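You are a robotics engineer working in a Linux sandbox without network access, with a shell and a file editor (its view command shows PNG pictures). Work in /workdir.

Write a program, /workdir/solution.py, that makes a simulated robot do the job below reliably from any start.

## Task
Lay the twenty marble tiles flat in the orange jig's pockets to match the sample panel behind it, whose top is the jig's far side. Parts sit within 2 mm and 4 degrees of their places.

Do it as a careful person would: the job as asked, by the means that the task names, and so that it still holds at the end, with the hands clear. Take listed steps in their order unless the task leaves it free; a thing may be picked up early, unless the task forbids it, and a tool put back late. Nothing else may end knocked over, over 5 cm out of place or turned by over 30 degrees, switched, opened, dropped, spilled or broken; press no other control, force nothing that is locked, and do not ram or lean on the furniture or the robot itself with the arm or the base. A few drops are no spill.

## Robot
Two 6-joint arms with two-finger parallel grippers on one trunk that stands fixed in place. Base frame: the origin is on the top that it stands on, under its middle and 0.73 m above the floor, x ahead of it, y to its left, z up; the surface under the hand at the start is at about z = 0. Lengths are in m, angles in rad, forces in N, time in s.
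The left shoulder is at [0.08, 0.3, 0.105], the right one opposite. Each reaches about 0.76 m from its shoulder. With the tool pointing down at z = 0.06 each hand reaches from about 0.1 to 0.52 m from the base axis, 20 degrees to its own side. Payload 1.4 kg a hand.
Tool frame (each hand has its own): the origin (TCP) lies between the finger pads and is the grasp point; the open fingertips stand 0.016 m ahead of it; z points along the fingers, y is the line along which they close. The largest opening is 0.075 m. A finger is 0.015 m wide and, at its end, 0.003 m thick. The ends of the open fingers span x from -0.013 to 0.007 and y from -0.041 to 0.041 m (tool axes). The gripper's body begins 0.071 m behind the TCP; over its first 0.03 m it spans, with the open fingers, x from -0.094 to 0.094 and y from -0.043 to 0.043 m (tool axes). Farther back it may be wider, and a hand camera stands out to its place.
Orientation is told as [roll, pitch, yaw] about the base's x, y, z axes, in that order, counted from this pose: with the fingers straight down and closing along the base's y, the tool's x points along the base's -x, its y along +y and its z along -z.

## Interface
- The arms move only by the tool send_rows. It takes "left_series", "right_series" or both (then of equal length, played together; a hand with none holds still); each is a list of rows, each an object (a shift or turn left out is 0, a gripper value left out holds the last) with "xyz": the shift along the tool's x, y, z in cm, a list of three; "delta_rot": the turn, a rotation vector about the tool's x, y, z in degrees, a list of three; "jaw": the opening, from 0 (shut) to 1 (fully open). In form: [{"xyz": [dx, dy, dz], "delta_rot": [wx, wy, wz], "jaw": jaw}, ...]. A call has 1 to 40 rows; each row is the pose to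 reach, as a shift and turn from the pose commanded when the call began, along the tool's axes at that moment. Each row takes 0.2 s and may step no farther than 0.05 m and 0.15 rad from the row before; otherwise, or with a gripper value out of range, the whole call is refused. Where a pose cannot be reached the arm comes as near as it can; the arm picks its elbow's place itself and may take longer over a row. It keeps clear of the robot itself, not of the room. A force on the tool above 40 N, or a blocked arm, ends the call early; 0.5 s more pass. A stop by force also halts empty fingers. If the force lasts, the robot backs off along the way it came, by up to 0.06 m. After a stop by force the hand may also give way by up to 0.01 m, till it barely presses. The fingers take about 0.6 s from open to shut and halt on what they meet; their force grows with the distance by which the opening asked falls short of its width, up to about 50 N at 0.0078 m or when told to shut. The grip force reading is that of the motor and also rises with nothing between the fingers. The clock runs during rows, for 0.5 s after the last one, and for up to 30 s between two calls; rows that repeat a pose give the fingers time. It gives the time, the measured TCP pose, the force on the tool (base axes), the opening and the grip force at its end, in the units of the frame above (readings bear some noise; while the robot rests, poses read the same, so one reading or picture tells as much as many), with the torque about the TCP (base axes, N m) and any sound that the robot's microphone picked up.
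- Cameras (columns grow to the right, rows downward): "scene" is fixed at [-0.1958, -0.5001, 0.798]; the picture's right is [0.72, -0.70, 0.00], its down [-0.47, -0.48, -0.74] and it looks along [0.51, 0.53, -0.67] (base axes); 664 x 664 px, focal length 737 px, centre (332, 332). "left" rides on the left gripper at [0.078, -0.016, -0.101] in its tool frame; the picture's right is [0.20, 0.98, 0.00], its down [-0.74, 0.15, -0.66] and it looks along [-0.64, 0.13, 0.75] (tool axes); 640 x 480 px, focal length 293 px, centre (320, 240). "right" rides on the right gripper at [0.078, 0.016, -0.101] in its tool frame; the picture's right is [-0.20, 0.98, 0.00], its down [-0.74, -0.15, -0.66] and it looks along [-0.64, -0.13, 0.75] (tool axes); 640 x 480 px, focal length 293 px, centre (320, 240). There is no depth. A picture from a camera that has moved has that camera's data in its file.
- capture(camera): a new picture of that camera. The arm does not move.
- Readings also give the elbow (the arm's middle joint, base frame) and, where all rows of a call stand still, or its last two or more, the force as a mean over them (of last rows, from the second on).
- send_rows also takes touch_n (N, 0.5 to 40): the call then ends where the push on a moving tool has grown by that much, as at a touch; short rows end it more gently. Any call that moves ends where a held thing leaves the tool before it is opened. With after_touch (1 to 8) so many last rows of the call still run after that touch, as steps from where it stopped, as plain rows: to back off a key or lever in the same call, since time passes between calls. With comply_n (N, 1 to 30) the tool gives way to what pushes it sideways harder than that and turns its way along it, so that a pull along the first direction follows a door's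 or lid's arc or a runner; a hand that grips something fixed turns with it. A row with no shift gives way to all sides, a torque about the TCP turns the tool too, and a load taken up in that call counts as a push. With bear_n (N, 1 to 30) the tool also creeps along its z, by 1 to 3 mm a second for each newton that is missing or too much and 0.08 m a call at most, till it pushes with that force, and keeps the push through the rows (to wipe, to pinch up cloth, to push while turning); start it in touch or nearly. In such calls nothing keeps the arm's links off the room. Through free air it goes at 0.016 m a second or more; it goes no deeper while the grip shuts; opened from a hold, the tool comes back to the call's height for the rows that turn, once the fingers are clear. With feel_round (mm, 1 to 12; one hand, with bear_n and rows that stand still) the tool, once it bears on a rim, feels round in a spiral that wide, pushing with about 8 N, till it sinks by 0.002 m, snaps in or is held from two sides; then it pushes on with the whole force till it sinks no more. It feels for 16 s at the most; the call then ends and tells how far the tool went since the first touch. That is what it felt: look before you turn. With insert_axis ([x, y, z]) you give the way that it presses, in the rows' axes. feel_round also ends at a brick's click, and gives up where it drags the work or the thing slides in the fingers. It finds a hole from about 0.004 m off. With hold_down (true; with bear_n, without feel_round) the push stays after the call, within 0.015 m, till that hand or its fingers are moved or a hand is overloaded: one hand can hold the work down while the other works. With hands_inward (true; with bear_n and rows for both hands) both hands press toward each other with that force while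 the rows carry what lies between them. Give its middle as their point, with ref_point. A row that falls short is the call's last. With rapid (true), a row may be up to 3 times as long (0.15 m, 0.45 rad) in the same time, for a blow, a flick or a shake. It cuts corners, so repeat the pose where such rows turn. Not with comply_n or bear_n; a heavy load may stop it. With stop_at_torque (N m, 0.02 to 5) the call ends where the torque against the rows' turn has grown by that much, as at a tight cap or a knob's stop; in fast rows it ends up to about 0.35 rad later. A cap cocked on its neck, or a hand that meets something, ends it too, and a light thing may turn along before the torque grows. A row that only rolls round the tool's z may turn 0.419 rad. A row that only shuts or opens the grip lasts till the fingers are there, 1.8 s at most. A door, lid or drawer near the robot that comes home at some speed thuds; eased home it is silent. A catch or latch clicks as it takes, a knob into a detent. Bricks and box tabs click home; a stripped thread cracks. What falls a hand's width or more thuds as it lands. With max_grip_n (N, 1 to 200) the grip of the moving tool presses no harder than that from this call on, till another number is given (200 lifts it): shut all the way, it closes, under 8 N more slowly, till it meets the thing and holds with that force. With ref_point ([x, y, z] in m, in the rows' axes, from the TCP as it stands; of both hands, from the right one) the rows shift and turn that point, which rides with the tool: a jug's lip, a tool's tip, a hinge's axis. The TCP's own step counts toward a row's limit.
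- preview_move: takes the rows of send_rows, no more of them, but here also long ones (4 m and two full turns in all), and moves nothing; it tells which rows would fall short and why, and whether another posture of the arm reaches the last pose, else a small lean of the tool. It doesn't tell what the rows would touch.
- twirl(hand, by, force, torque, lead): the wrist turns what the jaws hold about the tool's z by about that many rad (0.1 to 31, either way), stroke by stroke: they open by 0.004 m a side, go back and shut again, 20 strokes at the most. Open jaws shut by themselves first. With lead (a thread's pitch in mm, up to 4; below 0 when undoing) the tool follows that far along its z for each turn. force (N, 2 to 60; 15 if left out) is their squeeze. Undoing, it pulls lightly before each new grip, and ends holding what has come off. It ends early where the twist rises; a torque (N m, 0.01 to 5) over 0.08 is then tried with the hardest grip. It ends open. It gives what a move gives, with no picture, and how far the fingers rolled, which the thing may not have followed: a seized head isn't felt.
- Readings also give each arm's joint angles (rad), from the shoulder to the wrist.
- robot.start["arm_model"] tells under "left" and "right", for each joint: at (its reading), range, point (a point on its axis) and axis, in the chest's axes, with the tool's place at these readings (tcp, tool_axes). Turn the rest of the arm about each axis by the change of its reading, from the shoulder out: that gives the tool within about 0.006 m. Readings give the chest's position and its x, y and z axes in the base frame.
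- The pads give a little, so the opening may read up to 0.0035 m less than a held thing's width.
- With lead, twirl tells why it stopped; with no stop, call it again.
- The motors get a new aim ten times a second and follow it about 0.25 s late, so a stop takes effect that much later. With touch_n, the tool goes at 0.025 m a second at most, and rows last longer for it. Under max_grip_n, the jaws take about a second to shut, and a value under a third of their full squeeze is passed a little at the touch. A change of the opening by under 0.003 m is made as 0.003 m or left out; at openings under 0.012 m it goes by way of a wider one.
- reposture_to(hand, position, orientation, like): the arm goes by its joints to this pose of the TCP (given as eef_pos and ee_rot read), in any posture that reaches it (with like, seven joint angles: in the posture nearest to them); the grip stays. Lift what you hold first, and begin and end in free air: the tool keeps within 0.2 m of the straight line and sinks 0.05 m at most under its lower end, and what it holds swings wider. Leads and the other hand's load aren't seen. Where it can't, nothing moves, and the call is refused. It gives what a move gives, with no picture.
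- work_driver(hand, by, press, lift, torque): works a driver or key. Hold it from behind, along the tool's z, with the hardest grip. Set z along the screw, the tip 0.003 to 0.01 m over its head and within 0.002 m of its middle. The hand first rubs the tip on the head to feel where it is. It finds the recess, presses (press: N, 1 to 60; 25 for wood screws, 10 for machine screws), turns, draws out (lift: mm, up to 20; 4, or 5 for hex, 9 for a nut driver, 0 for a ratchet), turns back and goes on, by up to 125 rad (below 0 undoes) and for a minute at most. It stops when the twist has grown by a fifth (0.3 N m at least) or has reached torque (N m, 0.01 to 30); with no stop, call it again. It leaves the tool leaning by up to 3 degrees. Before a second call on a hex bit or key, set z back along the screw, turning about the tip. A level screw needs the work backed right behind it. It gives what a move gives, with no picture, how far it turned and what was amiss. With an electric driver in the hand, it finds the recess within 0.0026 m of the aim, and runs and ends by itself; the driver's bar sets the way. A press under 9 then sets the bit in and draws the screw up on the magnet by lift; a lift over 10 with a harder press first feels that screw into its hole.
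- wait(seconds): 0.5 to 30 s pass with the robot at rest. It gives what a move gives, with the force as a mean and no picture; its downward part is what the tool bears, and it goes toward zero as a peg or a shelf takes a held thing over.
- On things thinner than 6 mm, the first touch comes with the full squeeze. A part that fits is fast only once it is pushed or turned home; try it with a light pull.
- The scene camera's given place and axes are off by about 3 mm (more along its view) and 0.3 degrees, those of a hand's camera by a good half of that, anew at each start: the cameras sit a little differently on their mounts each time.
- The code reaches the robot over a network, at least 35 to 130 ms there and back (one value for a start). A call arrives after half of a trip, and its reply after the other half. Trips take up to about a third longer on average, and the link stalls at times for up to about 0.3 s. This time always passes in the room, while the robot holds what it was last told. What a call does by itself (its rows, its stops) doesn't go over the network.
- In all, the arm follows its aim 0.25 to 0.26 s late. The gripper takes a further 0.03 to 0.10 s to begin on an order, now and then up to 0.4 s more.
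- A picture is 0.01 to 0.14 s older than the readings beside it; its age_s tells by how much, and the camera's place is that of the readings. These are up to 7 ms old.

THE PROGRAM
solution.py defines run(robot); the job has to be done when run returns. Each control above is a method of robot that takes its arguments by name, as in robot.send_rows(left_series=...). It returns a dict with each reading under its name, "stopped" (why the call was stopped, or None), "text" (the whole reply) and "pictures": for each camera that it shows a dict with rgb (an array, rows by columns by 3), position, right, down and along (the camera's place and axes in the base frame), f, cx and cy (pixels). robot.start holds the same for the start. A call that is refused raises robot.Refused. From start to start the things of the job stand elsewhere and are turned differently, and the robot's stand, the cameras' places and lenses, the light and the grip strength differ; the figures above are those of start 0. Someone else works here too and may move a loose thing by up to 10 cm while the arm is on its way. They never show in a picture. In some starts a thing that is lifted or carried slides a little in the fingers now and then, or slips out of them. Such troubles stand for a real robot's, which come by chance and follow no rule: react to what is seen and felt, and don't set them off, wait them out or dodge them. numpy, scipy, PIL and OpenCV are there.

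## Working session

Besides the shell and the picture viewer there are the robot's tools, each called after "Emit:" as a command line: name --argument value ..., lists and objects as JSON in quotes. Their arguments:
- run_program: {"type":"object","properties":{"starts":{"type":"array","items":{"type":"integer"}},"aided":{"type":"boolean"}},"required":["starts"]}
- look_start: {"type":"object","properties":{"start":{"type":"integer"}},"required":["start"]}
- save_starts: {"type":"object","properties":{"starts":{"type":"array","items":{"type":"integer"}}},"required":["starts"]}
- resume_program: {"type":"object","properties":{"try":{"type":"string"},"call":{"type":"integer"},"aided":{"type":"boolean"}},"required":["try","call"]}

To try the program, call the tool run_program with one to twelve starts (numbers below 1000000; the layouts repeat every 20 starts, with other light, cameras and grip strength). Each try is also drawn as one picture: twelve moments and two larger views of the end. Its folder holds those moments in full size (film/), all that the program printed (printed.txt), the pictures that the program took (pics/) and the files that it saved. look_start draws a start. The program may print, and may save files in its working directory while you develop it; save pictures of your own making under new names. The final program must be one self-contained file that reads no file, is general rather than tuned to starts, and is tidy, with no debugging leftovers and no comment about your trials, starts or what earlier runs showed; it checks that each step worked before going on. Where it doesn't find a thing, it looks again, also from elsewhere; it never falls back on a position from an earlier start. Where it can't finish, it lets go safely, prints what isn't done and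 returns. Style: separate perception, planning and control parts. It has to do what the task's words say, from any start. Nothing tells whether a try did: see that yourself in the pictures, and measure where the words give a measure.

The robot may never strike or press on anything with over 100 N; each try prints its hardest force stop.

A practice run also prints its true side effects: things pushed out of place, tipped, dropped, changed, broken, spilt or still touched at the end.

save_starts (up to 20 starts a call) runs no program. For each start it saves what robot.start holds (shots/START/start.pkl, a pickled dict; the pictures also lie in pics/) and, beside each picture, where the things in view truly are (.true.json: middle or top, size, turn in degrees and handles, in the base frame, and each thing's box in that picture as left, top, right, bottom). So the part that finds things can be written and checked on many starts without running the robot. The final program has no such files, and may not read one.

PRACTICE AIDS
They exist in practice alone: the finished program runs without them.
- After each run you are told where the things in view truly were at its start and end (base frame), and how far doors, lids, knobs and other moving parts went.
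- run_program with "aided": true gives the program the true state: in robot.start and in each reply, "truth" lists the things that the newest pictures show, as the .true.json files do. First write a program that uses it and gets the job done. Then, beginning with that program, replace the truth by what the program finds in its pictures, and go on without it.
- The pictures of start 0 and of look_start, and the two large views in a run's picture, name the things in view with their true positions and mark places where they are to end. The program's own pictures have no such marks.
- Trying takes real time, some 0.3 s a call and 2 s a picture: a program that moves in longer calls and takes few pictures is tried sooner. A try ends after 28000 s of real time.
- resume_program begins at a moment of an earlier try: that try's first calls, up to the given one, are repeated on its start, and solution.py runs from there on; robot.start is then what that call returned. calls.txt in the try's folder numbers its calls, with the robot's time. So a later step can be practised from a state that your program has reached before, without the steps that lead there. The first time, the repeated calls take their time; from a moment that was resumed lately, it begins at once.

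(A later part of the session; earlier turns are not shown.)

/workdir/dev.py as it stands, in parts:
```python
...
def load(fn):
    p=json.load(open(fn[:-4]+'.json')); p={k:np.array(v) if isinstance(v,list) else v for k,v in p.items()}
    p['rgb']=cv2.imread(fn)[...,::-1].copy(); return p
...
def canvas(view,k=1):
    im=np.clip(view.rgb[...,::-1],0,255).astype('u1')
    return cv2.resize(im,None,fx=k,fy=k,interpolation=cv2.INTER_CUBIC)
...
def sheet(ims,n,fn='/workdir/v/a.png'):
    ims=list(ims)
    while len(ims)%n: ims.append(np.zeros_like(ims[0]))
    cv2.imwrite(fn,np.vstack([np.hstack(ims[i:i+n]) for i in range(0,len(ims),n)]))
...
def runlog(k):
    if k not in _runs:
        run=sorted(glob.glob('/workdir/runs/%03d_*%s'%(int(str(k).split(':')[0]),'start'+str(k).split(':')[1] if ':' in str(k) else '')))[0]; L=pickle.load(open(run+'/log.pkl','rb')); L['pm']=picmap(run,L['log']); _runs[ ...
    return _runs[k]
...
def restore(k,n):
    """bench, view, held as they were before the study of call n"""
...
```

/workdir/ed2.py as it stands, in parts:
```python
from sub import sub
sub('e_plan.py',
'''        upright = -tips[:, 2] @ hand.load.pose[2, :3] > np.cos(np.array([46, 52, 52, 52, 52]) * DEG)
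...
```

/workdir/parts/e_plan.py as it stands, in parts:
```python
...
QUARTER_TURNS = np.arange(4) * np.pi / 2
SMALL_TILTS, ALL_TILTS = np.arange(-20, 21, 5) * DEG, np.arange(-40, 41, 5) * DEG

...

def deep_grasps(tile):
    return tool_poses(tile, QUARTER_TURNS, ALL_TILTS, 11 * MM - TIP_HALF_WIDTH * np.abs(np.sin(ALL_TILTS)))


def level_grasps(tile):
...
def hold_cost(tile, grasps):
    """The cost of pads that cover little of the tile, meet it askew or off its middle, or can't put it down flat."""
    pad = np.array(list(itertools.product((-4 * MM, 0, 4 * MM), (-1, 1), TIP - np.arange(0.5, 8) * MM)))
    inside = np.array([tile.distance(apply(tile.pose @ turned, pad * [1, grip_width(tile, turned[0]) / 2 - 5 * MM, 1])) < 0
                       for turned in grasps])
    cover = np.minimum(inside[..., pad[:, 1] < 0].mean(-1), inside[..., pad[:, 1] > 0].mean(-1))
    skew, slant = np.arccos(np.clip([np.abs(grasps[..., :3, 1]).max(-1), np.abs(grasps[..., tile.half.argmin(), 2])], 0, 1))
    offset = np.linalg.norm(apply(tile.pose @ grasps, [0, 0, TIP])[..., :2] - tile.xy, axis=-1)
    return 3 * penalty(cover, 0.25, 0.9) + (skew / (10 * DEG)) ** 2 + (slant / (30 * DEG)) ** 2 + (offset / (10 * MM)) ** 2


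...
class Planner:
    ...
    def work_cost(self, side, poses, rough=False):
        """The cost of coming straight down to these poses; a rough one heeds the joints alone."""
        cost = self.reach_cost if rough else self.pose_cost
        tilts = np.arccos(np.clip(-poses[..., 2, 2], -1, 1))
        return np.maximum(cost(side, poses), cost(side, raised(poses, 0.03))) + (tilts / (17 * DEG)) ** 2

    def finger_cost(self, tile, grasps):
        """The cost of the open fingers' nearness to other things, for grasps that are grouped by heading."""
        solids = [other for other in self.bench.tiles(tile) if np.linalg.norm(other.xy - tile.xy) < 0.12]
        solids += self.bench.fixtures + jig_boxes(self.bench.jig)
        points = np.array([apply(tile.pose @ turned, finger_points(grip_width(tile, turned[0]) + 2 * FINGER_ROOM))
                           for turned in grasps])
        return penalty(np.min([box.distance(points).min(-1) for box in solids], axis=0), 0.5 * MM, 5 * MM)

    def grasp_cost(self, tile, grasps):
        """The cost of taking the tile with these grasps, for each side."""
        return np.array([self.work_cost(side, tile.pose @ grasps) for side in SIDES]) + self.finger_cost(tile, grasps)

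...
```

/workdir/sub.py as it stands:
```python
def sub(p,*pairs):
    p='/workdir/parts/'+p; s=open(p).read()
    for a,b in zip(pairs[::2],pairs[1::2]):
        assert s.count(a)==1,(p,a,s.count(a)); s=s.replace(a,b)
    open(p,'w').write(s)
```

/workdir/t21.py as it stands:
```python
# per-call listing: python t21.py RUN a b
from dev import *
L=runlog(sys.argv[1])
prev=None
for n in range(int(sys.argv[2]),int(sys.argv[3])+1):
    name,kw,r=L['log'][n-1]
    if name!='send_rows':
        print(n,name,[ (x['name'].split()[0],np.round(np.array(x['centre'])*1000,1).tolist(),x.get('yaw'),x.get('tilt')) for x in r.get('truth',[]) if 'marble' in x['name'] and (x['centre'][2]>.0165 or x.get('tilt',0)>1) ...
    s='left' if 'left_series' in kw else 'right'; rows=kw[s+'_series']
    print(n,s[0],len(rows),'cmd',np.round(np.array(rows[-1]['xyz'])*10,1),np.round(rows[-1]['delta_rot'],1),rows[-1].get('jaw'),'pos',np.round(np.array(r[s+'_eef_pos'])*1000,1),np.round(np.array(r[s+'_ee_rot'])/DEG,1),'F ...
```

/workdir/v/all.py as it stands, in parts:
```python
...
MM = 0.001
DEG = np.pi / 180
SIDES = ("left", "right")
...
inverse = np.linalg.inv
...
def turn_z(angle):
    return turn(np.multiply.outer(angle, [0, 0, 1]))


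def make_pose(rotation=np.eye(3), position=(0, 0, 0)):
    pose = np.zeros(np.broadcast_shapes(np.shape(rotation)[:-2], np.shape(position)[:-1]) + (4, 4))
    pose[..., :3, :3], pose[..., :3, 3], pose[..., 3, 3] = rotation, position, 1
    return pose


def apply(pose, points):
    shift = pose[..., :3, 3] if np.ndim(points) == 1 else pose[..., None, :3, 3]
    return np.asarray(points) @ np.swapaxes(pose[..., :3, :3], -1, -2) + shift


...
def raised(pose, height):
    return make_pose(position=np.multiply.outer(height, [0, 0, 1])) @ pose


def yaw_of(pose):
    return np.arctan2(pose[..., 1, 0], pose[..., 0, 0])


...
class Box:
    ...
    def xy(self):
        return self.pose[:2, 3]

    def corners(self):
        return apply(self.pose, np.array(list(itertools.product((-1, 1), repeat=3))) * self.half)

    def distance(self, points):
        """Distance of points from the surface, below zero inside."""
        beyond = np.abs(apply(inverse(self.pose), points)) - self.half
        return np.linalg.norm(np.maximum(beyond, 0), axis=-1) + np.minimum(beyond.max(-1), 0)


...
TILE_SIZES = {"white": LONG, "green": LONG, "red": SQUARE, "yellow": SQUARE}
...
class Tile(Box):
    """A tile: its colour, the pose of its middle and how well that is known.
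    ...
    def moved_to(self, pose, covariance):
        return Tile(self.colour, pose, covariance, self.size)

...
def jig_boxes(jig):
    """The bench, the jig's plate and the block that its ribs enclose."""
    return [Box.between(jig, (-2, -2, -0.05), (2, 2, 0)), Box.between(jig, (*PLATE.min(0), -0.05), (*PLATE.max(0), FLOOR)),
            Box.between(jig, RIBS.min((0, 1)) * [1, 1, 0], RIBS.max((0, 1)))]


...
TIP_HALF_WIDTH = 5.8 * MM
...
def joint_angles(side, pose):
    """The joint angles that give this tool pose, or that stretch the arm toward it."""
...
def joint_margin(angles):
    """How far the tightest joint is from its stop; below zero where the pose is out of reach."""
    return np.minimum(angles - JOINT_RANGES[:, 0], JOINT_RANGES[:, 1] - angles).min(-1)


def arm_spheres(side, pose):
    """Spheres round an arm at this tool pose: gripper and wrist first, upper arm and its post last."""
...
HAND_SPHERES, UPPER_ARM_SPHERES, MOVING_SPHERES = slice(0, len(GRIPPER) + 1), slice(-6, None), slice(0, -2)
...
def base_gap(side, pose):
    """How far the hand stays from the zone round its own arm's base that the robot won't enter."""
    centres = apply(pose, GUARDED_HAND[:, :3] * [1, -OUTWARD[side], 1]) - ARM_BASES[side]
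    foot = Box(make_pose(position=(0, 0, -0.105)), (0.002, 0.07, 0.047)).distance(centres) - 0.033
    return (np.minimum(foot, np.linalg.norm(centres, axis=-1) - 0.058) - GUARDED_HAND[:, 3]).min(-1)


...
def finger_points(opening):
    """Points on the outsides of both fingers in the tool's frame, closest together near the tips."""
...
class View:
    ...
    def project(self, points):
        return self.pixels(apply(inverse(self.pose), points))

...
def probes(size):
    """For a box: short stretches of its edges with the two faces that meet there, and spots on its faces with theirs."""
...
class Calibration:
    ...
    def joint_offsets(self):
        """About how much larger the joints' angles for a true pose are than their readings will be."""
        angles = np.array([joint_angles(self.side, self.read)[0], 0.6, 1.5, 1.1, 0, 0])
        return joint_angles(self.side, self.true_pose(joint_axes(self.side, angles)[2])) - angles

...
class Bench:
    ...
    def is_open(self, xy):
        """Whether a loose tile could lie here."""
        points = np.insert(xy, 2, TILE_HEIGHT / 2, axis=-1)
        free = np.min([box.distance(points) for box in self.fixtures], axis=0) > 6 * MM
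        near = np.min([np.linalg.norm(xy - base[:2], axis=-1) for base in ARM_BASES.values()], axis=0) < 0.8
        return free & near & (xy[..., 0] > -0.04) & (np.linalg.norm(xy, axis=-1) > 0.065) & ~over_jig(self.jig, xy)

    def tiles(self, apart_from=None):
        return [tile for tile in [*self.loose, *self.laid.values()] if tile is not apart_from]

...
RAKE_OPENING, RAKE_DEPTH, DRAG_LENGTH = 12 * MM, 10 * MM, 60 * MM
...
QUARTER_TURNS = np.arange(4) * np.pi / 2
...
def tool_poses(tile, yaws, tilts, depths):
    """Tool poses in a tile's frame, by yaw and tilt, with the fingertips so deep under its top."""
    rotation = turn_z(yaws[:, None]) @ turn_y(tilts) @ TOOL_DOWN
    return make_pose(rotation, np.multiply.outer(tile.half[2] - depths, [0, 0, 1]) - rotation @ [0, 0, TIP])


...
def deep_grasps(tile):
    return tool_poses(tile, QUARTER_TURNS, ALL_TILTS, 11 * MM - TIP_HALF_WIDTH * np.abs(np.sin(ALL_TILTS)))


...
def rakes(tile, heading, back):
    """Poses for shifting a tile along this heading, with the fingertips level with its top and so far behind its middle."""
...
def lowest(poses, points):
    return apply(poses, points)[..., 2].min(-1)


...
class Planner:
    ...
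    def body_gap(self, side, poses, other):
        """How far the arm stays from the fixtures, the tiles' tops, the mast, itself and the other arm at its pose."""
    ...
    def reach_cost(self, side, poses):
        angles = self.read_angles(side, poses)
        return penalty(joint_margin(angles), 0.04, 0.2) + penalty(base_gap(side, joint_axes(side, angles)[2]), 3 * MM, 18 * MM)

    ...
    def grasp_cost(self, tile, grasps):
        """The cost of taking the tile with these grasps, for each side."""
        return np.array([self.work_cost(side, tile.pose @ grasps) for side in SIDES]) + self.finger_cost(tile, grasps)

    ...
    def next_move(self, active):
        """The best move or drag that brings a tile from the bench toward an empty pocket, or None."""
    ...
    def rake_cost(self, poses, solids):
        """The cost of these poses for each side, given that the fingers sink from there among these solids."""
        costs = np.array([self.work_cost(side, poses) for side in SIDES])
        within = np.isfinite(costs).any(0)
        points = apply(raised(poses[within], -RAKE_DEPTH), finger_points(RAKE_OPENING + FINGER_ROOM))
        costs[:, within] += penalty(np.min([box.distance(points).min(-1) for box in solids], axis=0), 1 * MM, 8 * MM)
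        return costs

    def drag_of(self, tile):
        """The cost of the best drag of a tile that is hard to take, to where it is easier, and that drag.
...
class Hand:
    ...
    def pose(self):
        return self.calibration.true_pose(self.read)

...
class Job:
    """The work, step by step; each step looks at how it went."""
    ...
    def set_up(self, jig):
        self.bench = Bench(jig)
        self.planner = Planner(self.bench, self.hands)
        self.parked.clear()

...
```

```bash
cd /workdir; cat > t52.py <<'E'
from dev import *
J=pickle.load(open('v/jigs.pkl','rb'))
for s in range(20):
    T=[]
    for f in glob.glob(f'shots/{s}/pics/000_*.true.json'):
        for x in json.load(open(f))['things']:
            c=x['name'].split()[0]
            if c in TILE_SIZES and not any(np.linalg.norm(t.xy-x['centre'][:2])<.01 for t in T): T.append(Tile(c,make_pose(turn_z(x['yaw']*DEG),[*x['centre'][:2],.0075])))
    print(s,J[s][:2,3],len(T),[(t.colour[0],(t.xy*1000).round().astype(int).tolist()) for t in T if t.xy[0]>.53 or t.xy[0]<.17])
E
python t52.py
```

```text
0 [0.35 0.05] 16 [('r', [569, 386]), ('w', [152, 209]), ('y', [161, 86])]
1 [ 0.35 -0.05] 16 [('w', [128, -171]), ('y', [536, -264]), ('g', [117, 176])]
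2 [0.35 0.15] 16 [('w', [144, 59]), ('y', [559, 372]), ('r', [572, -15])]
3 [0.35 0.05] 16 [('w', [150, -15]), ('r', [561, 298]), ('w', [99, -169]), ('w', [531, -180])]
4 [0.34 0.15] 16 [('w', [158, 266]), ('w', [116, -104])]
5 [ 0.35 -0.05] 16 [('w', [134, -170]), ('w', [157, 67]), ('y', [586, -249]), ('g', [136, 153])]
6 [0.34 0.06] 16 [('r', [679, 236]), ('y', [600, -125]), ('w', [108, -167])]
7 [0.3 0.1] 16 [('w', [159, -72]), ('r', [146, 116]), ('w', [154, 285]), ('y', [39, -162]), ('w', [77, -78])]
8 [0.35 0.  ] 16 [('w', [159, -93]), ('r', [581, 192])]
9 [ 0.35 -0.01] 16 [('g', [133, 215])]
10 [0.35 0.24] 16 [('w', [144, 115]), ('w', [130, 397]), ('w', [556, 56])]
11 [0.34 0.24] 16 [('w', [144, 440]), ('y', [100, -79]), ('w', [101, 19])]
12 [0.34 0.14] 16 [('w', [159, 62]), ('r', [151, 152])]
13 [0.35 0.04] 16 [('w', [124, -186])]
14 [ 0.35 -0.05] 16 [('r', [584, 258]), ('w', [573, -227])]
15 [0.34 0.05] 16 []
16 [0.34 0.06] 16 [('w', [144, -53]), ('g', [154, 316])]
17 [ 0.36 -0.  ] 16 [('w', [158, 116]), ('y', [589, -186]), ('w', [93, -153]), ('g', [138, 203])]
18 [0.36 0.05] 16 [('w', [122, -164])]
19 [0.35 0.15] 16 [('y', [590, -18])]
```

```bash
cd /workdir; cat > t53.py <<'E'
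from dev import *
for a in sys.argv[1:]:
    L=runlog(a); last=None
    for n,s in L['states'].items():
        far=sorted((p[0],(p[1][:2,3]*100).round().astype(int).tolist()) for p in s['loose'] if p[1][0,3]>.55)
        if far!=last: print(a,n,far); last=far
E
python t53.py 22:36 22:26 22:39; grep -c . runs/022_start36/printed.txt; ls runs/022_start36 runs/022_start36/pics | head -20; ls shots/16/pics
```

```text
22:36 13 []
22:36 16 [('yellow', [67, -11])]
22:36 572 [('yellow', [67, -12])]
22:36 730 [('yellow', [61, -13])]
22:36 732 []
22:36 734 [('yellow', [67, -11])]
22:36 741 [('yellow', [61, -13])]
22:36 743 []
22:36 745 [('yellow', [67, -11])]
22:36 754 [('yellow', [61, -13])]
22:36 756 []
22:36 758 [('yellow', [67, -11])]
22:36 766 [('yellow', [61, -13])]
22:36 768 [('yellow', [66, -12])]
22:36 775 [('yellow', [61, -13])]
22:36 789 []
22:26 12 [('red', [69, 23]), ('yellow', [61, -13])]
22:26 44 [('red', [68, 23]), ('yellow', [61, -13])]
22:26 298 [('red', [68, 23]), ('yellow', [60, -13])]
22:26 537 [('yellow', [60, -13])]
22:26 561 [('yellow', [61, -13])]
22:26 576 []
22:26 578 [('yellow', [55, -11])]
22:26 601 []
22:39 12 [('yellow', [61, -2])]
22:39 128 [('yellow', [60, -2])]
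22:39 434 [('yellow', [61, -2])]
22:39 473 [('yellow', [60, -2])]
22:39 647 [('yellow', [61, -2])]
22:39 653 []
523
runs/022_start36:
calls.txt
film
film.png
log.pkl
pics
printed.txt
solution.py

runs/022_start36/pics:
000_left.json
000_left.png
000_right.json
000_right.png
000_scene.json
000_scene.png
004_scene.json
004_scene.png
007_right.json
007_right.png
000_left.json
000_left.png
000_left.true.json
000_right.json
000_right.png
000_right.true.json
000_scene.json
000_scene.png
000_scene.true.json
```

```bash
cd /workdir; cat > t51.py <<'E'
from dev import *
class R: pass
b,v,held,s,cam=restore('22:36',720)
r=R(); r.start=runlog('22:36')['start']; job=Job(r); job.set_up(b.jig); job.bench=job.planner.bench=b; pl=job.planner
t=b.loose[0]; print(t.pose[:3,3]*1000, b.jig[:3,3]*1000, yaw_of(t.pose)/DEG)
def parts(side,poses):
    arm = arm_spheres(side, poses)
    moving, hand = arm[..., MOVING_SPHERES, :], arm[..., HAND_SPHERES, :]
    gaps = [(box.distance(moving[..., :3]) - moving[..., 3]).min(-1) for box in b.fixtures[:6]]
    gaps+=[(hand[..., 2] - hand[..., 3]).min(-1), (moving[..., 2] - moving[..., 3]).min(-1)]
    return np.stack(gaps,-1)*1000
print('panel foot board stand wallL wallBack handz armz')
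for hd in (135,180,225):
    way=turn_z(hd*DEG)[:,0]; back=np.abs(way)@t.half+4*MM
    local=rakes(t,hd*DEG,back); P=t.pose@local
    rc=pl.reach_cost('right',P); ok=np.isfinite(rc); P=P[ok]
    tilts=np.round(np.arccos(-P[:,2,2])/DEG)
    bg=pl.body_gap('right',P,pl.parking['left'])
    jm=joint_margin(joint_angles('right',P)); G=parts('right',P)
    for i in np.argsort(-bg)[:5]: print(hd,'   ',tilts[i],'jm %.2f'%jm[i],'gap %.3f'%bg[i],joint_angles('right',P[i]), G[i].round())
print('grasps')
tl=np.arange(30,66,5)*DEG
for sign in (1,-1):
  g=tool_poses(t,QUARTER_TURNS,sign*tl,11*MM-TIP_HALF_WIDTH*np.abs(np.sin(tl)))
  P=(t.pose@g).reshape(-1,4,4); ok=joint_margin(joint_angles('right',P))>-.2; P=P[ok]
  for p in P: print(round(np.arccos(-p[2,2])/DEG),'jm %.2f'%joint_margin(joint_angles('right',p)),joint_angles('right',p),parts('right',p).round(), 'fingers', (lowest(p,finger_points(.04))*1000).round(1))
E
python t51.py
```

```text
[ 667.43 -115.19    7.53] [339.24  50.59   0.  ] 14.732711632308622
panel foot board stand wallL wallBack handz armz
135     45.0 jm 0.15 gap 0.018 [ 0.26  1.12  0.65  0.59 -0.   -0.  ] [ 19.  76.  35.  82. 621.  23.  28.  28.]
135     45.0 jm 0.06 gap 0.011 [ 0.31  1.16  0.56  0.66 -0.22 -0.22] [ 11.  44.  47.  81. 613.  32.  28.  28.]
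135     45.0 jm 0.32 gap 0.003 [ 0.22  1.04  0.82  0.49  0.03 -0.76] [  9.  46.   3.  86. 610.  25.  42.  42.]
135     52.0 jm 0.48 gap 0.000 [ 0.32  0.98  0.98  0.3  -0.25 -0.2 ] [ 11.  36.  47.  97. 613.  47.  10.  10.]
135     52.0 jm 0.53 gap 0.000 [ 0.26  0.96  1.03  0.24 -0.   -0.  ] [ 22.  72.  33.  96. 624.  37.  10.  10.]
180     45.0 jm 0.09 gap 0.011 [ 0.2   1.16  0.59  0.63  0.22 -0.56] [ 27.  55.  11.  74. 627.  21.  42.  42.]
180     45.0 jm 0.07 gap 0.006 [0.26 1.16 0.57 0.65 0.18 0.19] [  6.  74.  23.  78. 608.  19.  28.  28.]
180     52.0 jm 0.43 gap 0.004 [ 0.2   1.02  0.93  0.31  0.25 -0.58] [ 27.  45.   4.  86. 628.  29.  26.  26.]
180     52.0 jm 0.55 gap 0.000 [ 0.3   0.95  1.05  0.24 -0.04 -0.03] [  3.  54.  52.  99. 605.  45.  10.  10.]
180     52.0 jm 0.49 gap 0.000 [0.25 0.98 0.99 0.29 0.21 0.17] [ 14.  71.  21.  93. 616.  32.  10.  10.]
225     45.0 jm 0.14 gap 0.015 [ 0.23  1.13  0.64  0.6   0.2  -0.58] [ 15.  46.  27.  79. 611.  27.  42.  42.]
225     52.0 jm 0.47 gap 0.012 [ 0.23  1.    0.97  0.28  0.23 -0.6 ] [ 12.  33.  23.  90. 610.  36.  26.  26.]
225     52.0 jm 0.13 gap 0.002 [ 0.19  1.17  0.63  0.52  0.46 -0.39] [ 31.  58.   2.  72. 633.  16.  26.  26.]
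225     52.0 jm 0.34 gap 0.000 [0.23 1.05 0.84 0.42 0.42 0.36] [  8.  71.  11.  86. 610.  27.  10.  10.]
225     60.0 jm 0.73 gap -0.002 [ 0.22  0.92  1.23 -0.04  0.26 -0.63] [ 12.  21.  15.  97. 612.  49.   8.   8.]
grasps
40 jm 0.23 [ 0.3   1.07  0.73  0.64 -0.03 -0.03] [  2.  62.  50.  88. 604.  42.  28.  28.] fingers 3.4
45 jm 0.50 [ 0.3   0.96  1.    0.4  -0.03 -0.03] [  4.  59.  49.  98. 606.  52.  16.  16.] fingers 3.4
50 jm 0.69 [ 0.3   0.88  1.19  0.19 -0.04 -0.03] [  7.  56.  48. 102. 609.  62.   4.   4.] fingers 3.3
55 jm 0.85 [ 0.3   0.83  1.35  0.   -0.04 -0.03] [  9.  52.  46. 104. 611.  71.  -9.  -9.] fingers 3.3
60 jm 0.97 [ 0.31  0.8   1.47 -0.18 -0.04 -0.02] [ 12.  47.  45. 106. 614.  81. -21. -21.] fingers 3.3
65 jm 1.08 [ 0.31  0.79  1.58 -0.36 -0.04 -0.02] [ 14.  43.  43. 106. 616.  89. -34. -34.] fingers 3.3
```

```bash
cd /workdir; cat >> t51.py <<'E'
print('rake costs')
solids=b.tiles(t)+b.fixtures+jig_boxes(b.jig)[1:]
for hd in (135,180,225):
    way=turn_z(hd*DEG)[:,0]
    path = t.pose @ make_pose(position=np.outer(np.linspace(0.15, 1, 8), DRAG_LENGTH * way))
    there, swept = t.moved_to(path[-1], None), apply(path, probes(t.size)[2])
    print(hd,there.xy,b.is_open(there.xy),[round(box.distance(swept).min()*1000) for box in b.fixtures[:4]], pl.grasp_cost(there, deep_grasps(there)).min())
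    for back in (np.abs(way)@t.half+4*MM,0):
        local=rakes(t,hd*DEG,back)
        a,c=(pl.rake_cost(p@local,solids)[1] for p in (t.pose,there.pose))
        for i in np.argsort(a)[:4]:
            P=there.pose@local[i]
            print('    ',round(back*1000),round(np.arccos(-local[i,2,2])/DEG),round(a[i],1),round(c[i],1),'end jm %.2f'%joint_margin(joint_angles('right',P)),parts('right',P).round(), 'up', parts('right',raised(t.pose@local[i],.03)).round(), 'jm up %.2f'%joint_margin(joint_angles('right',raised(t.pose@local[i],.03))))
print(job.hands['right'].calibration.joint_offsets())
E
python t51.py | sed -n '/rake costs/,$p'; grep -n "ANCHOR" runs/022_start36/printed.txt
```

```text
rake costs
135 [ 0.62 -0.08] True [7, 7, 108, 276] inf
     23 10 inf inf end jm -0.22 [-29.  64.  72.  84. 546.  11.  78.  78.] up [-25.  94.  43.  79. 577. -41. 108.  82.] jm up -0.22
     23 10 inf inf end jm -0.97 [-23.  66.  68.  79. 579.   1.  78.  78.] up [  9. 104.  37.  75. 609. -51. 108.  83.] jm up -1.05
     23 10 inf inf end jm -0.35 [-65.  74.  43.  75. 534.  32.  83.  81.] up [-38. 113.  12.  71. 564. -20. 113.  83.] jm up -0.28
     23 10 inf inf end jm -0.22 [-35.  87.  43.  72. 529.  29.  87.  81.] up [-42. 121.  12.  69. 560. -23. 117.  82.] jm up -0.22
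     0 45 7.9 inf end jm 0.73 [ -8.  66.  50. 106. 587.  84.  28.  28.] up [ 16. 105.  14.  88. 618.  32.  58.  58.] jm up 0.19
     0 45 8.4 inf end jm 0.85 [  2.  56.  46. 109. 568.  96.  42.  42.] up [ 23.  66.  15.  98. 598.  45.  72.  72.] jm up 0.42
     0 45 8.6 8.6 end jm 0.77 [ 11.  64.  40. 105. 602.  89.  42.  42.] up [ 39.  83.  10.  87. 633.  37.  72.  72.] jm up 0.24
     0 45 8.7 inf end jm 0.74 [-15.  62.  77. 108. 578.  94.  28.  28.] up [  7.  82.  47.  94. 609.  43.  58.  58.] jm up 0.26
180 [ 0.61 -0.13] True [43, 40, 87, 235] 4.436475723571291
     18 10 inf inf end jm -1.04 [ 16.  78.  33.  79. 618.  16.  78.  78.] up [  1. 100.  47.  75. 603. -42. 108.  83.] jm up -1.04
     18 10 inf inf end jm -0.28 [-30.  89.   7.  69. 572.  42.  78.  78.] up [-45. 109.  22.  71. 557. -16. 108.  83.] jm up -0.29
     18 10 inf inf end jm -0.22 [-19. 100.   7.  67. 567.  40.  83.  81.] up [-50. 120.  22.  69. 552. -18. 113.  82.] jm up -0.22
     18 10 inf inf end jm -0.22 [ 24.  91.  19.  68. 596.  13.  87.  81.] up [-14. 114.  35.  70. 581. -45. 117.  82.] jm up -0.22
     0 45 8.2 7.5 end jm 0.88 [ 31.  85.  25. 105. 628.  94.  28.  28.] up [ 11. 103.  18.  91. 613.  36.  58.  58.] jm up 0.23
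     0 45 8.4 inf end jm 0.98 [ 45.  68.   1. 110. 612. 103.  42.  42.] up [ 22.  65.  16.  98. 597.  45.  72.  72.] jm up 0.42
     0 45 8.4 inf end jm 0.89 [ 55.  88.  -4. 106. 646.  96.  42.  42.] up [ 38.  82.  11.  87. 631.  38.  72.  72.] jm up 0.25
     0 52 inf inf end jm 1.00 [ -1.  47.  38. 114. 577. 119.  26.  26.] up [-36.  70.  32. 104. 562.  61.  56.  56.] jm up 0.47
225 [ 0.64 -0.17] True [49, 46, 50, 228] inf
     23 52 10.5 inf end jm 0.81 [ 70.  75. -22. 101. 662.  67.  26.  26.] up [ 19.  58.  26.  92. 610.  36.  56.  56.] jm up 0.39
     23 52 inf inf end jm 0.87 [ 50.  91. -59. 104. 650.  80.  26.  26.] up [ -2.  86. -11.  99. 598.  50.  56.  56.] jm up 0.47
     23 52 inf inf end jm 0.10 [ 48.  82. -49. 106. 647.  57.  34.  34.] up [ -5.  63.  -5. 103. 596.  27.  64.  64.] jm up 0.17
     23 52 inf inf end jm -0.68 [ 36.  55.   5. 100. 638.  25.   6.   6.] up [-16.  50.  51.  95. 586.  -6.  36.  36.] jm up -0.62
     0 45 8.4 inf end jm 0.72 [ 89. 103. -40. 100. 683.  69.  42.  42.] up [ 37.  82.  11.  88. 631.  38.  72.  72.] jm up 0.25
     0 45 8.4 inf end jm 0.84 [ 64.  74. -35. 104. 648.  76.  42.  42.] up [ 23.  65.  17.  98. 596.  45.  72.  72.] jm up 0.42
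     0 45 8.7 inf end jm 0.73 [ 59. 108.  -7.  91. 661.  67.  28.  28.] up [  7. 101.  22.  91. 609.  37.  58.  58.] jm up 0.22
     0 52 11.1 inf end jm 0.90 [ 90.  96. -42. 103. 682.  79.  26.  26.] up [ 39.  70.  10.  98. 630.  48.  56.  56.] jm up 0.55
[ 0. -0.  0.  0.  0. -0.]
9:[13 32s] ANCHOR [0.34 0.05] [array([ 2.7, -2.3]), array([0.4, 2.3])]
```

```bash
cd /workdir; mkdir -p old/p18; cp parts/*.py old/p18/; python - <<'E'
import json,glob
for x in json.load(open('/workdir/shots/16/pics/000_scene.true.json'))['things']:
    if 'marble' not in x['name']: print({k:v for k,v in x.items() if k!='box'})
E
cat > /tmp/e.py <<'E'
from sub import sub
sub('e_plan.py','np.arange(-40, 41, 5) * DEG','np.arange(-45, 46, 5) * DEG',
'''def deep_grasps(tile):
    return tool_poses(tile, QUARTER_TURNS, ALL_TILTS, 11 * MM - TIP_HALF_WIDTH * np.abs(np.sin(ALL_TILTS)))''',
'''def deep_grasps(tile):
    """Firm grasps for cramped places; the fingers may close a little askew, which turns the tile."""
    yaws = np.add.outer(QUARTER_TURNS, np.array([-10, 0, 10]) * DEG).ravel()
    return tool_poses(tile, yaws, ALL_TILTS, 11 * MM - TIP_HALF_WIDTH * np.abs(np.sin(ALL_TILTS)))''',
'''"""The cost of pads that cover little of the tile, meet it askew or off its middle, or can't put it down flat."""''',
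'''"""The cost of pads that cover little of the tile, meet it off its middle, or can't put it down flat."""''',
'''    skew, slant = np.arccos(np.clip([np.abs(grasps[..., :3, 1]).max(-1), np.abs(grasps[..., tile.half.argmin(), 2])], 0, 1))
''','''    slant = np.arccos(np.clip(np.abs(grasps[..., tile.half.argmin(), 2]), 0, 1))
''',
''' + (skew / (10 * DEG)) ** 2 + (slant''',''' + (slant''',
'''        return np.array([self.work_cost(side, tile.pose @ grasps) for side in SIDES]) + self.finger_cost(tile, grasps)''',
'''        skew = np.arccos(np.clip(np.abs(grasps[..., :3, 1]).max(-1), 0, 1))
        costs = np.array([self.work_cost(side, tile.pose @ grasps) for side in SIDES])
        return costs + self.finger_cost(tile, grasps) + (skew / (10 * DEG)) ** 2''')
E
python /tmp/e.py; timeout 550 python t47.py 0.05 red 0.02 0.73 0.55 0.5 -0.4
```

```text
      50   40   30   20   10   0    -10  -20  -30  
 0.73                                              
 0.71 g5ee54e4e5+++++f              XXXXXXXXXXXXXXX
 0.69 f+4+++...++..++f              ffXeXXXXXXXXXXX
 0.67 6++...........44              ee.4efXXXXXXXXX
 0.65 +4............44              44.4ee         
 0.63 +.............3.              4+.4.4         
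 0.61 4...............              .....3         
 0.59 ................              ......         
 0.57 ................              ......         
77.13877463340759 1.5725624561309814
```

```bash
cd /workdir; cat > t54.py <<'E'
from dev import *
class R: pass
def setup(k,n):
    b,v,held,s,cam=restore(k,n)
    r=R(); r.start=runlog(k)['start']; job=Job(r); job.set_up(b.jig); job.bench=job.planner.bench=b; return job,b,job.planner
for k,n,col in (('22:36',720,'yellow'),('22:36',644,'green'),('22:46',667,'red'),('22:26',561,'yellow'),('22:39',640,'yellow')):
    job,b,pl=setup(k,n)
    for t in b.loose:
        if t.colour!=col: continue
        g=deep_grasps(t); c=pl.grasp_cost(t,g); print(k,t.xy,round(yaw_of(t.pose)/DEG))
        for i in np.argsort(c.ravel())[:4]:
            s,y,tl=np.unravel_index(i,c.shape); P=t.pose@g[y,tl]
            print('   ',SIDES[s],y,round(ALL_TILTS[tl]/DEG),round(c[s,y,tl],1),'jm %.2f'%joint_margin(joint_angles(SIDES[s],P)),'gap',(pl.body_gap(SIDES[s],np.array([P,raised(P,.03)]),pl.parking[SIDES[1-s]])*1000).round(),'base',round(base_gap(SIDES[s],P)*1000))
        print('  drag',pl.drag_of(t)[0])
    t0=time.time(); m=pl.next_move('left'); print(type(m).__name__,m.side,m.tile.colour,round(time.time()-t0,1))
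E
python t54.py; python t21.py 22:36 645 668
```

```text
22:36 [ 0.67 -0.12] 15
    right 2 -45 10.1 jm 0.49 gap [ 6. 10.] base 392
    right 2 -40 10.5 jm 0.22 gap [6. 6.] base 395
    right 11 -30 inf jm -0.22 gap [-69. -54.] base 494
    right 11 -25 inf jm -0.22 gap [-66. -51.] base 495
  drag 26.04129633284155
Move right yellow 0.9
22:36 [0.14 0.31] 116
    left 0 -45 inf jm -0.57 gap [-2. -3.] base -47
    left 0 -40 inf jm -0.47 gap [-6. -3.] base -52
    left 0 -35 inf jm -0.35 gap [-9. -1.] base -54
    left 0 -30 inf jm -0.21 gap [-10.   1.] base -54
  drag 21.857870023881688
Move right yellow 2.5
22:46 [0.68 0.24] 11
    left 1 -40 7.3 jm 0.34 gap [8. 8.] base 400
    left 0 -40 7.5 jm 0.40 gap [15. 15.] base 388
    left 1 -45 9.1 jm 0.57 gap [6. 6.] base 398
    left 0 -45 10.1 jm 0.62 gap [ 6. 15.] base 385
  drag inf
Move left red 0.1
22:26 [ 0.61 -0.13] 72
    right 11 -30 6.2 jm 0.35 gap [6. 8.] base 369
    right 11 -35 7.4 jm 0.57 gap [ 5. 12.] base 362
    right 11 -40 8.5 jm 0.74 gap [ 7. 16.] base 357
    right 11 -45 10.2 jm 0.89 gap [ 6. 22.] base 354
  drag inf
Move right yellow 0.1
22:39 [ 0.6  -0.02] -4
    right 1 -40 7.2 jm 0.30 gap [10. 23.] base 396
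    right 2 -40 7.6 jm 0.44 gap [15. 28.] base 379
    left 0 -40 8.9 jm 0.24 gap [ 5. 18.] base 389
    right 1 -45 9.3 jm 0.52 gap [ 5. 30.] base 392
  drag inf
Move right yellow 0.1
645 l 15 cmd [ 238.9 -273.8  -21.6] [ 23.    8.9 -55.5] 0.34666666666666673 pos [154.8 316.9  60.4] [-17.8  13.7 -38.1] F [-0.6, -0.1, -0.8] w 0.0258 0.0 
646 capture []
647 l 1 cmd [0. 0. 0.] [ 0. -0. -0.] 0.16 pos [153.7 316.8  60.2] [-17.7  13.8 -37.9] F [0.6, -0.4, -0.1] w 0.0138 0.1 
648 l 6 cmd [-3.6  6.6 25.3] [ 0.1 -0.  -0.5] None pos [150.  317.3  35.6] [-17.6  13.7 -37.7] F [0.9, -0.9, 0.0] w 0.0138 0.1 
649 l 21 cmd [-57.8 -28.6  11.4] [ 1.1 -0.1  0.4] None pos [148.6 304.   28.1] [-17.8  18.  -38.2] F [-0.4, 1.2, 4.4] w 0.0108 0.1 
650 l 6 cmd [  9.6  -9.1 -28.3] [-0. -0. -0.] None pos [157.9 295.9  48.9] [-18.2  14.3 -37.7] F [0.4, -0.6, 0.0] w 0.0108 0.1 
651 l 13 cmd [  16.   128.4 -123.2] [ -8.5 -27.5 -62.5] 1.0 pos [258.7 419.4 127.7] [-2.2 -4.  28.7] F [0.1, -0.5, 0.2] w 0.0747 0.0 
652 r 40 cmd [737.4 302.5  -3.7] [-51.   49.7 -81.6] 0.34666666666666673 pos [183.2 278.5 104. ] [61.  -2.6 20.2] F [-0.3, -0.9, 1.0] w 0.0261 0.1 
653 r 3 cmd [53.  19.9 35.9] [-2.6  6.1 -1.5] 0.34666666666666673 pos [140.2 293.5 104.4] [63.2 -1.8 24.4] F [-0.1, 0.6, 0.2] w 0.0261 0.1 
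654 r 40 cmd [ 303.6 -307.2 -693.4] [ 51.7 -54.8  79.5] 1.0 pos [ 177.9 -523.5  133.1] [  2.4  -5.4 -67.8] F [-0.2, 0.6, 0.5] w 0.0747 0.1 
655 r 2 cmd [ 18.5 -33.8  -4.7] [2.2 2.  3.6] 1.0 pos [ 138.8 -517.6  134.3] [  0.7  -3.3 -71.4] F [0.2, -1.7, 0.5] w 0.0747 0.1 
656 l 11 cmd [146.3  -0.3  57.8] [21.8 40.9 30.6] 0.34666666666666673 pos [136.3 350.7  60. ] [-34.1  26.3 -13. ] F [-1.3, 0.2, 0.4] w 0.0327 0.0 
657 capture []
658 l 1 cmd [-0. -0.  0.] [ 0. -0.  0.] 0.16 pos [135.9 350.5  60.1] [-34.1  26.3 -12.9] F [-0.1, 0.1, -0.2] w 0.0135 0.1 
659 l 7 cmd [-15.1  10.7  23.8] [ 0.2 -0.2 -0.2] None pos [135.8 345.7  31.7] [-34.   26.2 -13. ] F [-0.4, -0.2, 0.9] w 0.0135 0.1 
660 l 1 cmd [1.  2.1 0. ] [ 0.3 -0.1 -0.4] None pos [134.5 346.4  30.8] [-34.4  26.6 -12.8] F [0.4, 0.4, -0.1] w 0.0135 0.1 
661 l 20 cmd [-40.9 -44.9  19.9] [ 0.7 -0.1  0.7] None pos [159.9 291.2  22.9] [-35.9  27.  -13.6] F [-1.1, 1.2, 0.0] w 0.0135 0.5 
662 l 9 cmd [ 30.3 -27.9 -40.9] [ 0.5  1.  -0.3] None pos [160.  292.7  75.9] [-36.2  26.8 -13.4] F [1.3, -0.2, -0.2] w 0.0135 0.0 
663 l 1 cmd [ 0. -0.  0.] [0. 0. 0.] 0.34666666666666673 pos [160.1 292.4  75.8] [-36.2  26.8 -13.5] F [-0.3, -0.2, 0.2] w 0.0255 0.1 
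664 capture []
665 l 17 cmd [-34.  -27.6  20.2] [-24.  -43.9 -25.7] 0.9466666666666668 pos [180.2 253.7  60.6] [-2.8 -6.5 25.5] F [1.2, -0.9, 0.8] w 0.0711 0.1 
666 capture []
667 l 6 cmd [-1.8  9.9  8.4] [-0.2 24.2  1.6] 0.9466666666666668 pos [180.  263.3  52.2] [-3.1 16.7 22.3] F [-1.1, -0.7, 0.0] w 0.0711 0.1 
668 capture []
```

```bash
cd /workdir; cat > t55.py <<'E'
from dev import *
def tl(s):
    T=[]
    for f in glob.glob(f'shots/{s}/pics/000_*.true.json'):
        for x in json.load(open(f))['things']:
            c=x['name'].split()[0]
            if c in TILE_SIZES: T.append((c,np.array(x['centre'][:2]),x['yaw']))
    return T
for s in range(0,20):
    A,B=tl(s),tl(1000+s if s else 20)
    d=np.array([b[1]-a[1] for a in A for b in B if a[0]==b[0] and np.linalg.norm(a[1]-b[1])<.025])
    print(s,len(d),(d.mean(0)*1000).round(1),(d.std(0)*1000).round(1))
for x in tl(16)+tl(1016):
    if x[1][0]<.17 or x[1][0]>.55: print(x)
E
python t55.py; python t53.py 22:36 | head -3; python - <<'E'
import pickle,numpy as np
L=pickle.load(open('/workdir/runs/022_start36/log.pkl','rb'))
last=None
for n,s in L['states'].items():
    far=sorted((p[0],(p[1][:2,3]*200).round().astype(int).tolist()) for p in s['loose'] if p[1][0,3]<.2 and p[1][1,3]>.25)
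    if far!=last: print(n,far); last=far
E
```

```text
0 135 [0. 0.] [0. 0.]
1 144 [0. 0.] [0. 0.]
2 144 [0. 0.] [0. 0.]
3 135 [0. 0.] [0. 0.]
4 144 [0. 0.] [0. 0.]
5 144 [0. 0.] [0. 0.]
6 144 [0. 0.] [0. 0.]
7 135 [0. 0.] [0. 0.]
8 135 [0. 0.] [0. 0.]
9 144 [0. 0.] [0. 0.]
10 144 [0. 0.] [0. 0.]
11 144 [0. 0.] [0. 0.]
12 135 [0. 0.] [0. 0.]
13 144 [0. 0.] [0. 0.]
14 135 [0. 0.] [0. 0.]
15 135 [0. 0.] [0. 0.]
16 135 [0. 0.] [0. 0.]
17 135 [0. 0.] [0. 0.]
18 135 [0. 0.] [0. 0.]
19 144 [0. 0.] [0. 0.]
('white', array([ 0.14, -0.05]), -100.0)
('green', array([0.15, 0.32]), -65.0)
('white', array([ 0.14, -0.05]), -100.0)
('green', array([0.15, 0.32]), -65.0)
('white', array([ 0.14, -0.05]), -100.0)
('green', array([0.15, 0.32]), -65.0)
('white', array([ 0.14, -0.05]), -100.0)
('green', array([0.15, 0.32]), -65.0)
('white', array([ 0.14, -0.05]), -100.0)
('green', array([0.15, 0.32]), -65.0)
('white', array([ 0.14, -0.05]), -100.0)
('green', array([0.15, 0.32]), -65.0)
22:36 13 []
22:36 16 [('yellow', [67, -11])]
22:36 572 [('yellow', [67, -12])]
13 [('green', [29, 63])]
232 [('green', [28, 63])]
366 [('green', [29, 63])]
664 [('green', [35, 51])]
668 [('green', [33, 52])]
676 []
```

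```bash
cd /workdir; cat >> t55.py <<'E'
print()
for s in (26,33,35,36,37,38,39,46):
    L=runlog('22:%d'%s); A=tl(s%20); ns=list(L['states']); 
    for k in (3,20):
        st=L['states'][ns[k]]
        d=np.array([p[1][:2,3]-a[1] for p in st['loose'] for a in A if a[0]==p[0] and np.linalg.norm(a[1]-p[1][:2,3])<.02])
        print(s,ns[k],(d.mean(0)*1000).round(1),(d.std(0)*1000).round(1),(st['jig'][:2,3]*1000).round(1))
E
python t55.py | tail -16; cat > t56.py <<'E'
from dev import *
ims=[]
for a in sys.argv[1:]:
    k,n=a.split(','); b,v,held,s,cam=restore(k,int(n)); v.pose=s['pose']; im=canvas(v,1)
    for box in b.fixtures[:4]:
        c=box.corners()
        for i in range(8):
            for bit in (1,2,4):
                if not i&bit:
                    p=np.linspace(c[i],c[i|bit],60); z=apply(inverse(v.pose),p)[:,2]; q=v.project(p)[z>.02]
                    if len(q)>1: cv2.polylines(im,[np.clip(q,-1e4,1e4).astype('i4')],False,(255,0,255),1,cv2.LINE_AA)
    ims.append(im[:480,:640])
sheet(ims,3)
E
python t56.py 22:36,722 22:36,766 22:36,777 22:46,670 22:39,643 22:26,568
```

```text
26 23 [ 5.6 -2.2] [0.7 2.7] [353.3  48.8]
26 85 [ 4.9 -1.4] [1.1 0.6] [353.3  48.8]
33 28 [-4.  3.] [2.7 2.6] [345.5  53. ]
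33 93 [-3.6  2.4] [1.9 2. ] [345.5  53. ]
35 25 [-1.  -0.5] [1.  1.7] [346.9  48.4]
35 90 [-1.1 -0.8] [1.5 1.9] [346.9  48.4]
36 24 [-9.2  0. ] [2.1 1.5] [339.2  50.6]
36 83 [-9.1  0.6] [2.2 1.3] [339.2  50.6]
37 22 [ 1.7 -1.7] [0.7 0.7] [349.1  -2.3]
37 89 [ 1.7 -1.7] [0.7 0.8] [349.1  -2.3]
38 23 [0.6 3. ] [0.4 1.1] [348.1  52.4]
38 101 [0.1 3. ] [0.9 0.5] [348.1  52.4]
39 23 [14.4  0.2] [0.6 0.8] [362.3 149.8]
39 92 [14.5 -0. ] [0.6 0.8] [362.3 149.8]
46 28 [ 3.  -0.2] [1.8 3.1] [351.3  49.3]
46 106 [2.9 1. ] [1.9 2.3] [351.3  49.3]Traceback (most recent call last):
  File "/workdir/t56.py", line 4, in <module>
    k,n=a.split(','); b,v,held,s,cam=restore(k,int(n)); v.pose=s['pose']; im=canvas(v,1)
                                     ~~~~~~~^^^^^^^^^^
  File "/workdir/dev.py", line 50, in restore
    L=runlog(k); s=L['states'][n]; name,kw,r=L['log'][n-1]; cam=kw['camera']
                   ~~~~~~~~~~~^^^
KeyError: 568
```

```bash
cd /workdir; grep -H -E "ANCHOR|SURVEYED" runs/022_*/printed.txt | cut -c1-170; cat parts/c_calib.py; python - <<'E'
import pickle,numpy as np
J=pickle.load(open('/workdir/v/jigs.pkl','rb'))
for s in J: print(s,(J[s][:2,3]*1000).round(1),end='; ')
E
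python t56.py 22:36,722 22:36,766 22:36,777 22:46,670 22:39,643 22:26,576
```

```text
runs/022_start26/printed.txt:[12 31s] ANCHOR [0.35 0.04] [array([-0.3, -8. ]), array([-5. , -3.8])]
runs/022_start26/printed.txt:[12 31s] SURVEYED [0.35 0.05] -0.1 wwwwrggggyggggywwwwr 17
runs/022_start33/printed.txt:[13 33s] ANCHOR [0.35 0.05] [array([ 7.4, -4.5]), array([-2.6,  6.3])]
runs/022_start33/printed.txt:[13 33s] SURVEYED [0.35 0.05] 0.06 wwwwrggggyggggywwwwr 16
runs/022_start35/printed.txt:[12 30s] ANCHOR [0.34 0.05] [array([ 6.4, -4.1]), array([-13. ,  -1.2])]
runs/022_start35/printed.txt:[12 30s] SURVEYED [0.35 0.05] -0.37 wwwwrggggyggggywwwwr 18
runs/022_start36/printed.txt:[13 32s] ANCHOR [0.34 0.05] [array([ 2.7, -2.3]), array([0.4, 2.3])]
runs/022_start36/printed.txt:[13 32s] SURVEYED [0.34 0.05] 0.42 wwwwrggggyggggywwwwr 17
runs/022_start37/printed.txt:[12 24s] ANCHOR [ 0.34 -0.01] [array([-11.6,  -6.2]), array([ 3.4, -0.5])]
runs/022_start37/printed.txt:[12 24s] SURVEYED [ 0.35 -0.  ] 0.07 wwwwrggggyggggywwwwr 15
runs/022_start38/printed.txt:[12 32s] ANCHOR [0.35 0.05] [array([ 3.6, -2. ]), array([-1.9, -0.8])]
runs/022_start38/printed.txt:[12 32s] SURVEYED [0.35 0.05] -0.02 wwwwrggggyggggywwwwr 16
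runs/022_start39/printed.txt:[12 32s] ANCHOR [0.35 0.15] [array([-13.6,  -0.5]), array([-11.9,  -0.9])]
runs/022_start39/printed.txt:[12 32s] SURVEYED [0.36 0.15] -0.12 wwwwrggggyggggywwwwr 19
runs/022_start46/printed.txt:[18 42s] ANCHOR [0.34 0.03] [array([-13.7, -22.1]), array([-19. , -18.7])]
runs/022_start46/printed.txt:[18 42s] SURVEYED [0.35 0.05] 0.14 wwwwrggggyggggywwwwr 15


# ---- Where the hands truly are -------------------------------------------------------

class Calibration:
    """A Kalman filter for the error between a hand's read pose and its true one.

    The state holds the joints' offsets, their sag under gravity, offsets of the arm's base and of the
    tool, the play of the first joint, and a local remainder that fades as the arm moves on.
    """

    BASE, LOCAL = slice(10, 12), slice(-6, None)
    LOCAL_SPREAD = spread(1.2 * MM, 1.2 * MM, 1.0 * MM, 0.2 * DEG, 0.2 * DEG, 0.2 * DEG)
    STEP_SPREAD = spread(0.25 * MM, 0.25 * MM, 0.2 * MM, 0.06 * DEG, 0.06 * DEG, 0.06 * DEG)
    PLAY = 0.0022

    def __init__(self, side, read):
        self.side, self.read, self.slack = side, read, 0.0
        joints, sags = [1.5 * DEG] * 6, [0.04, 0.04, 0.08, 0.08]
        base, tool = [3 * MM, 3 * MM, 2 * MM] + [0.3 * DEG] * 3, [1.5 * MM] * 3 + [0.5 * DEG] * 3
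        self.covariance = spread(*joints, *sags, *base, *tool, 0.5, *np.sqrt(np.diag(self.LOCAL_SPREAD)))
        self.state = np.zeros(len(self.covariance))
        self.state[-7] = 1.0

    def slopes(self, read, slack):
        points, axes, _ = joint_axes(self.side, joint_angles(self.side, read))
        joints = np.c_[np.cross(axes, read[:3, 3] - points), axes].T
        weight = apply(read, WRIST_IN_TOOL * [0.6, 0, 0.6])
        torques = np.sum(axes * np.cross(weight - points, [0, 0, -1]), axis=1)
        return np.c_[joints, (joints * torques)[:, 1:5], carried_step(ARM_BASES[self.side], read[:3, 3]),
                     np.kron(np.eye(2), read[:3, :3]), joints[:, 0] * slack, np.eye(6)]

    def slack_at(self, read):
        swung = joint_angles(self.side, read)[0] - joint_angles(self.side, self.read)[0]
        return np.clip(self.slack - swung, -self.PLAY, self.PLAY)

    def fading(self, read):
        step = difference(read, self.read)
        return np.exp(-np.linalg.norm(step[:3]) / 0.25 - np.linalg.norm(step[3:]) / 2.0)

    def error_at(self, read):
        state = self.state.copy()
        state[self.LOCAL] *= self.fading(read)
        return self.slopes(read, self.slack_at(read)) @ state

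    def true_pose(self, read):
        return nudge(read, self.error_at(read))

    def read_pose(self, true):
        """The pose that will be read when the hand truly stands at this one."""
        read = true
        for _ in range(4):
            read = nudge(true, -self.error_at(read))
        return read

    def joint_offsets(self):
        """About how much larger the joints' angles for a true pose are than their readings will be."""
        angles = np.array([joint_angles(self.side, self.read)[0], 0.6, 1.5, 1.1, 0, 0])
        return joint_angles(self.side, self.true_pose(joint_axes(self.side, angles)[2])) - angles

    def doubt_base(self, shift):
        """Allows for a jig, and so a whole world, that may be so far from where it seemed."""
        self.covariance[self.BASE, self.BASE] += spread(shift, shift)

    @property
    def base_shift(self):
        return self.state[self.BASE].copy()

    def shift_world(self, shift):
        self.state[self.BASE] += shift

    def follow(self, read):
        """Takes note that the hand has moved."""
        keep = np.ones(len(self.state))
        keep[self.LOCAL] = self.fading(read)
        self.state *= keep
        self.covariance *= np.outer(keep, keep)
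        self.covariance[self.LOCAL, self.LOCAL] += (1 - keep[-1] ** 2) * self.LOCAL_SPREAD + self.STEP_SPREAD
        self.slack, self.read = self.slack_at(read), read

    def expect(self, mount):
        """The camera's likely pose, its covariance and how it depends on the state."""
        tool = self.true_pose(self.read)
        camera = tool @ mount
        slopes = carried_step(tool[:3, 3], camera[:3, 3]) @ self.slopes(self.read, self.slack)
        return camera, slopes @ self.covariance @ slopes.T, slopes

    def learn(self, mount, view):
        """Takes over the camera pose that a fit has drawn from the expected one and a picture."""
        _, covariance, slopes = self.expect(mount)
        gain = self.covariance @ slopes.T @ np.linalg.inv(covariance)
        for _ in range(3):
            self.state += gain @ difference(view.pose, self.true_pose(self.read) @ mount)
        self.covariance -= gain @ (covariance - view.covariance) @ gain.T
        self.covariance = (self.covariance + self.covariance.T) / 2
0 [345.4  52.4]; 1 [347.4 -51.9]; 2 [351.2 147. ]; 3 [348.  52.]; 4 [342.5 151.5]; 5 [348.7 -53.5]; 6 [340.   56.1]; 7 [304.7 102.8]; 8 [348.9   0.4]; 9 [353.1 -10.8]; 10 [347.1 244. ]; 11 [340.6 242.6]; 12 [344.5 144.8]; 13 [345.4  44.5]; 14 [347.  -53.2]; 15 [340.8  51.3]; 16 [344.2  56.4]; 17 [355.2  -4.1]; 18 [355.7  49.6]; 19 [349.8 147.1]; 
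```

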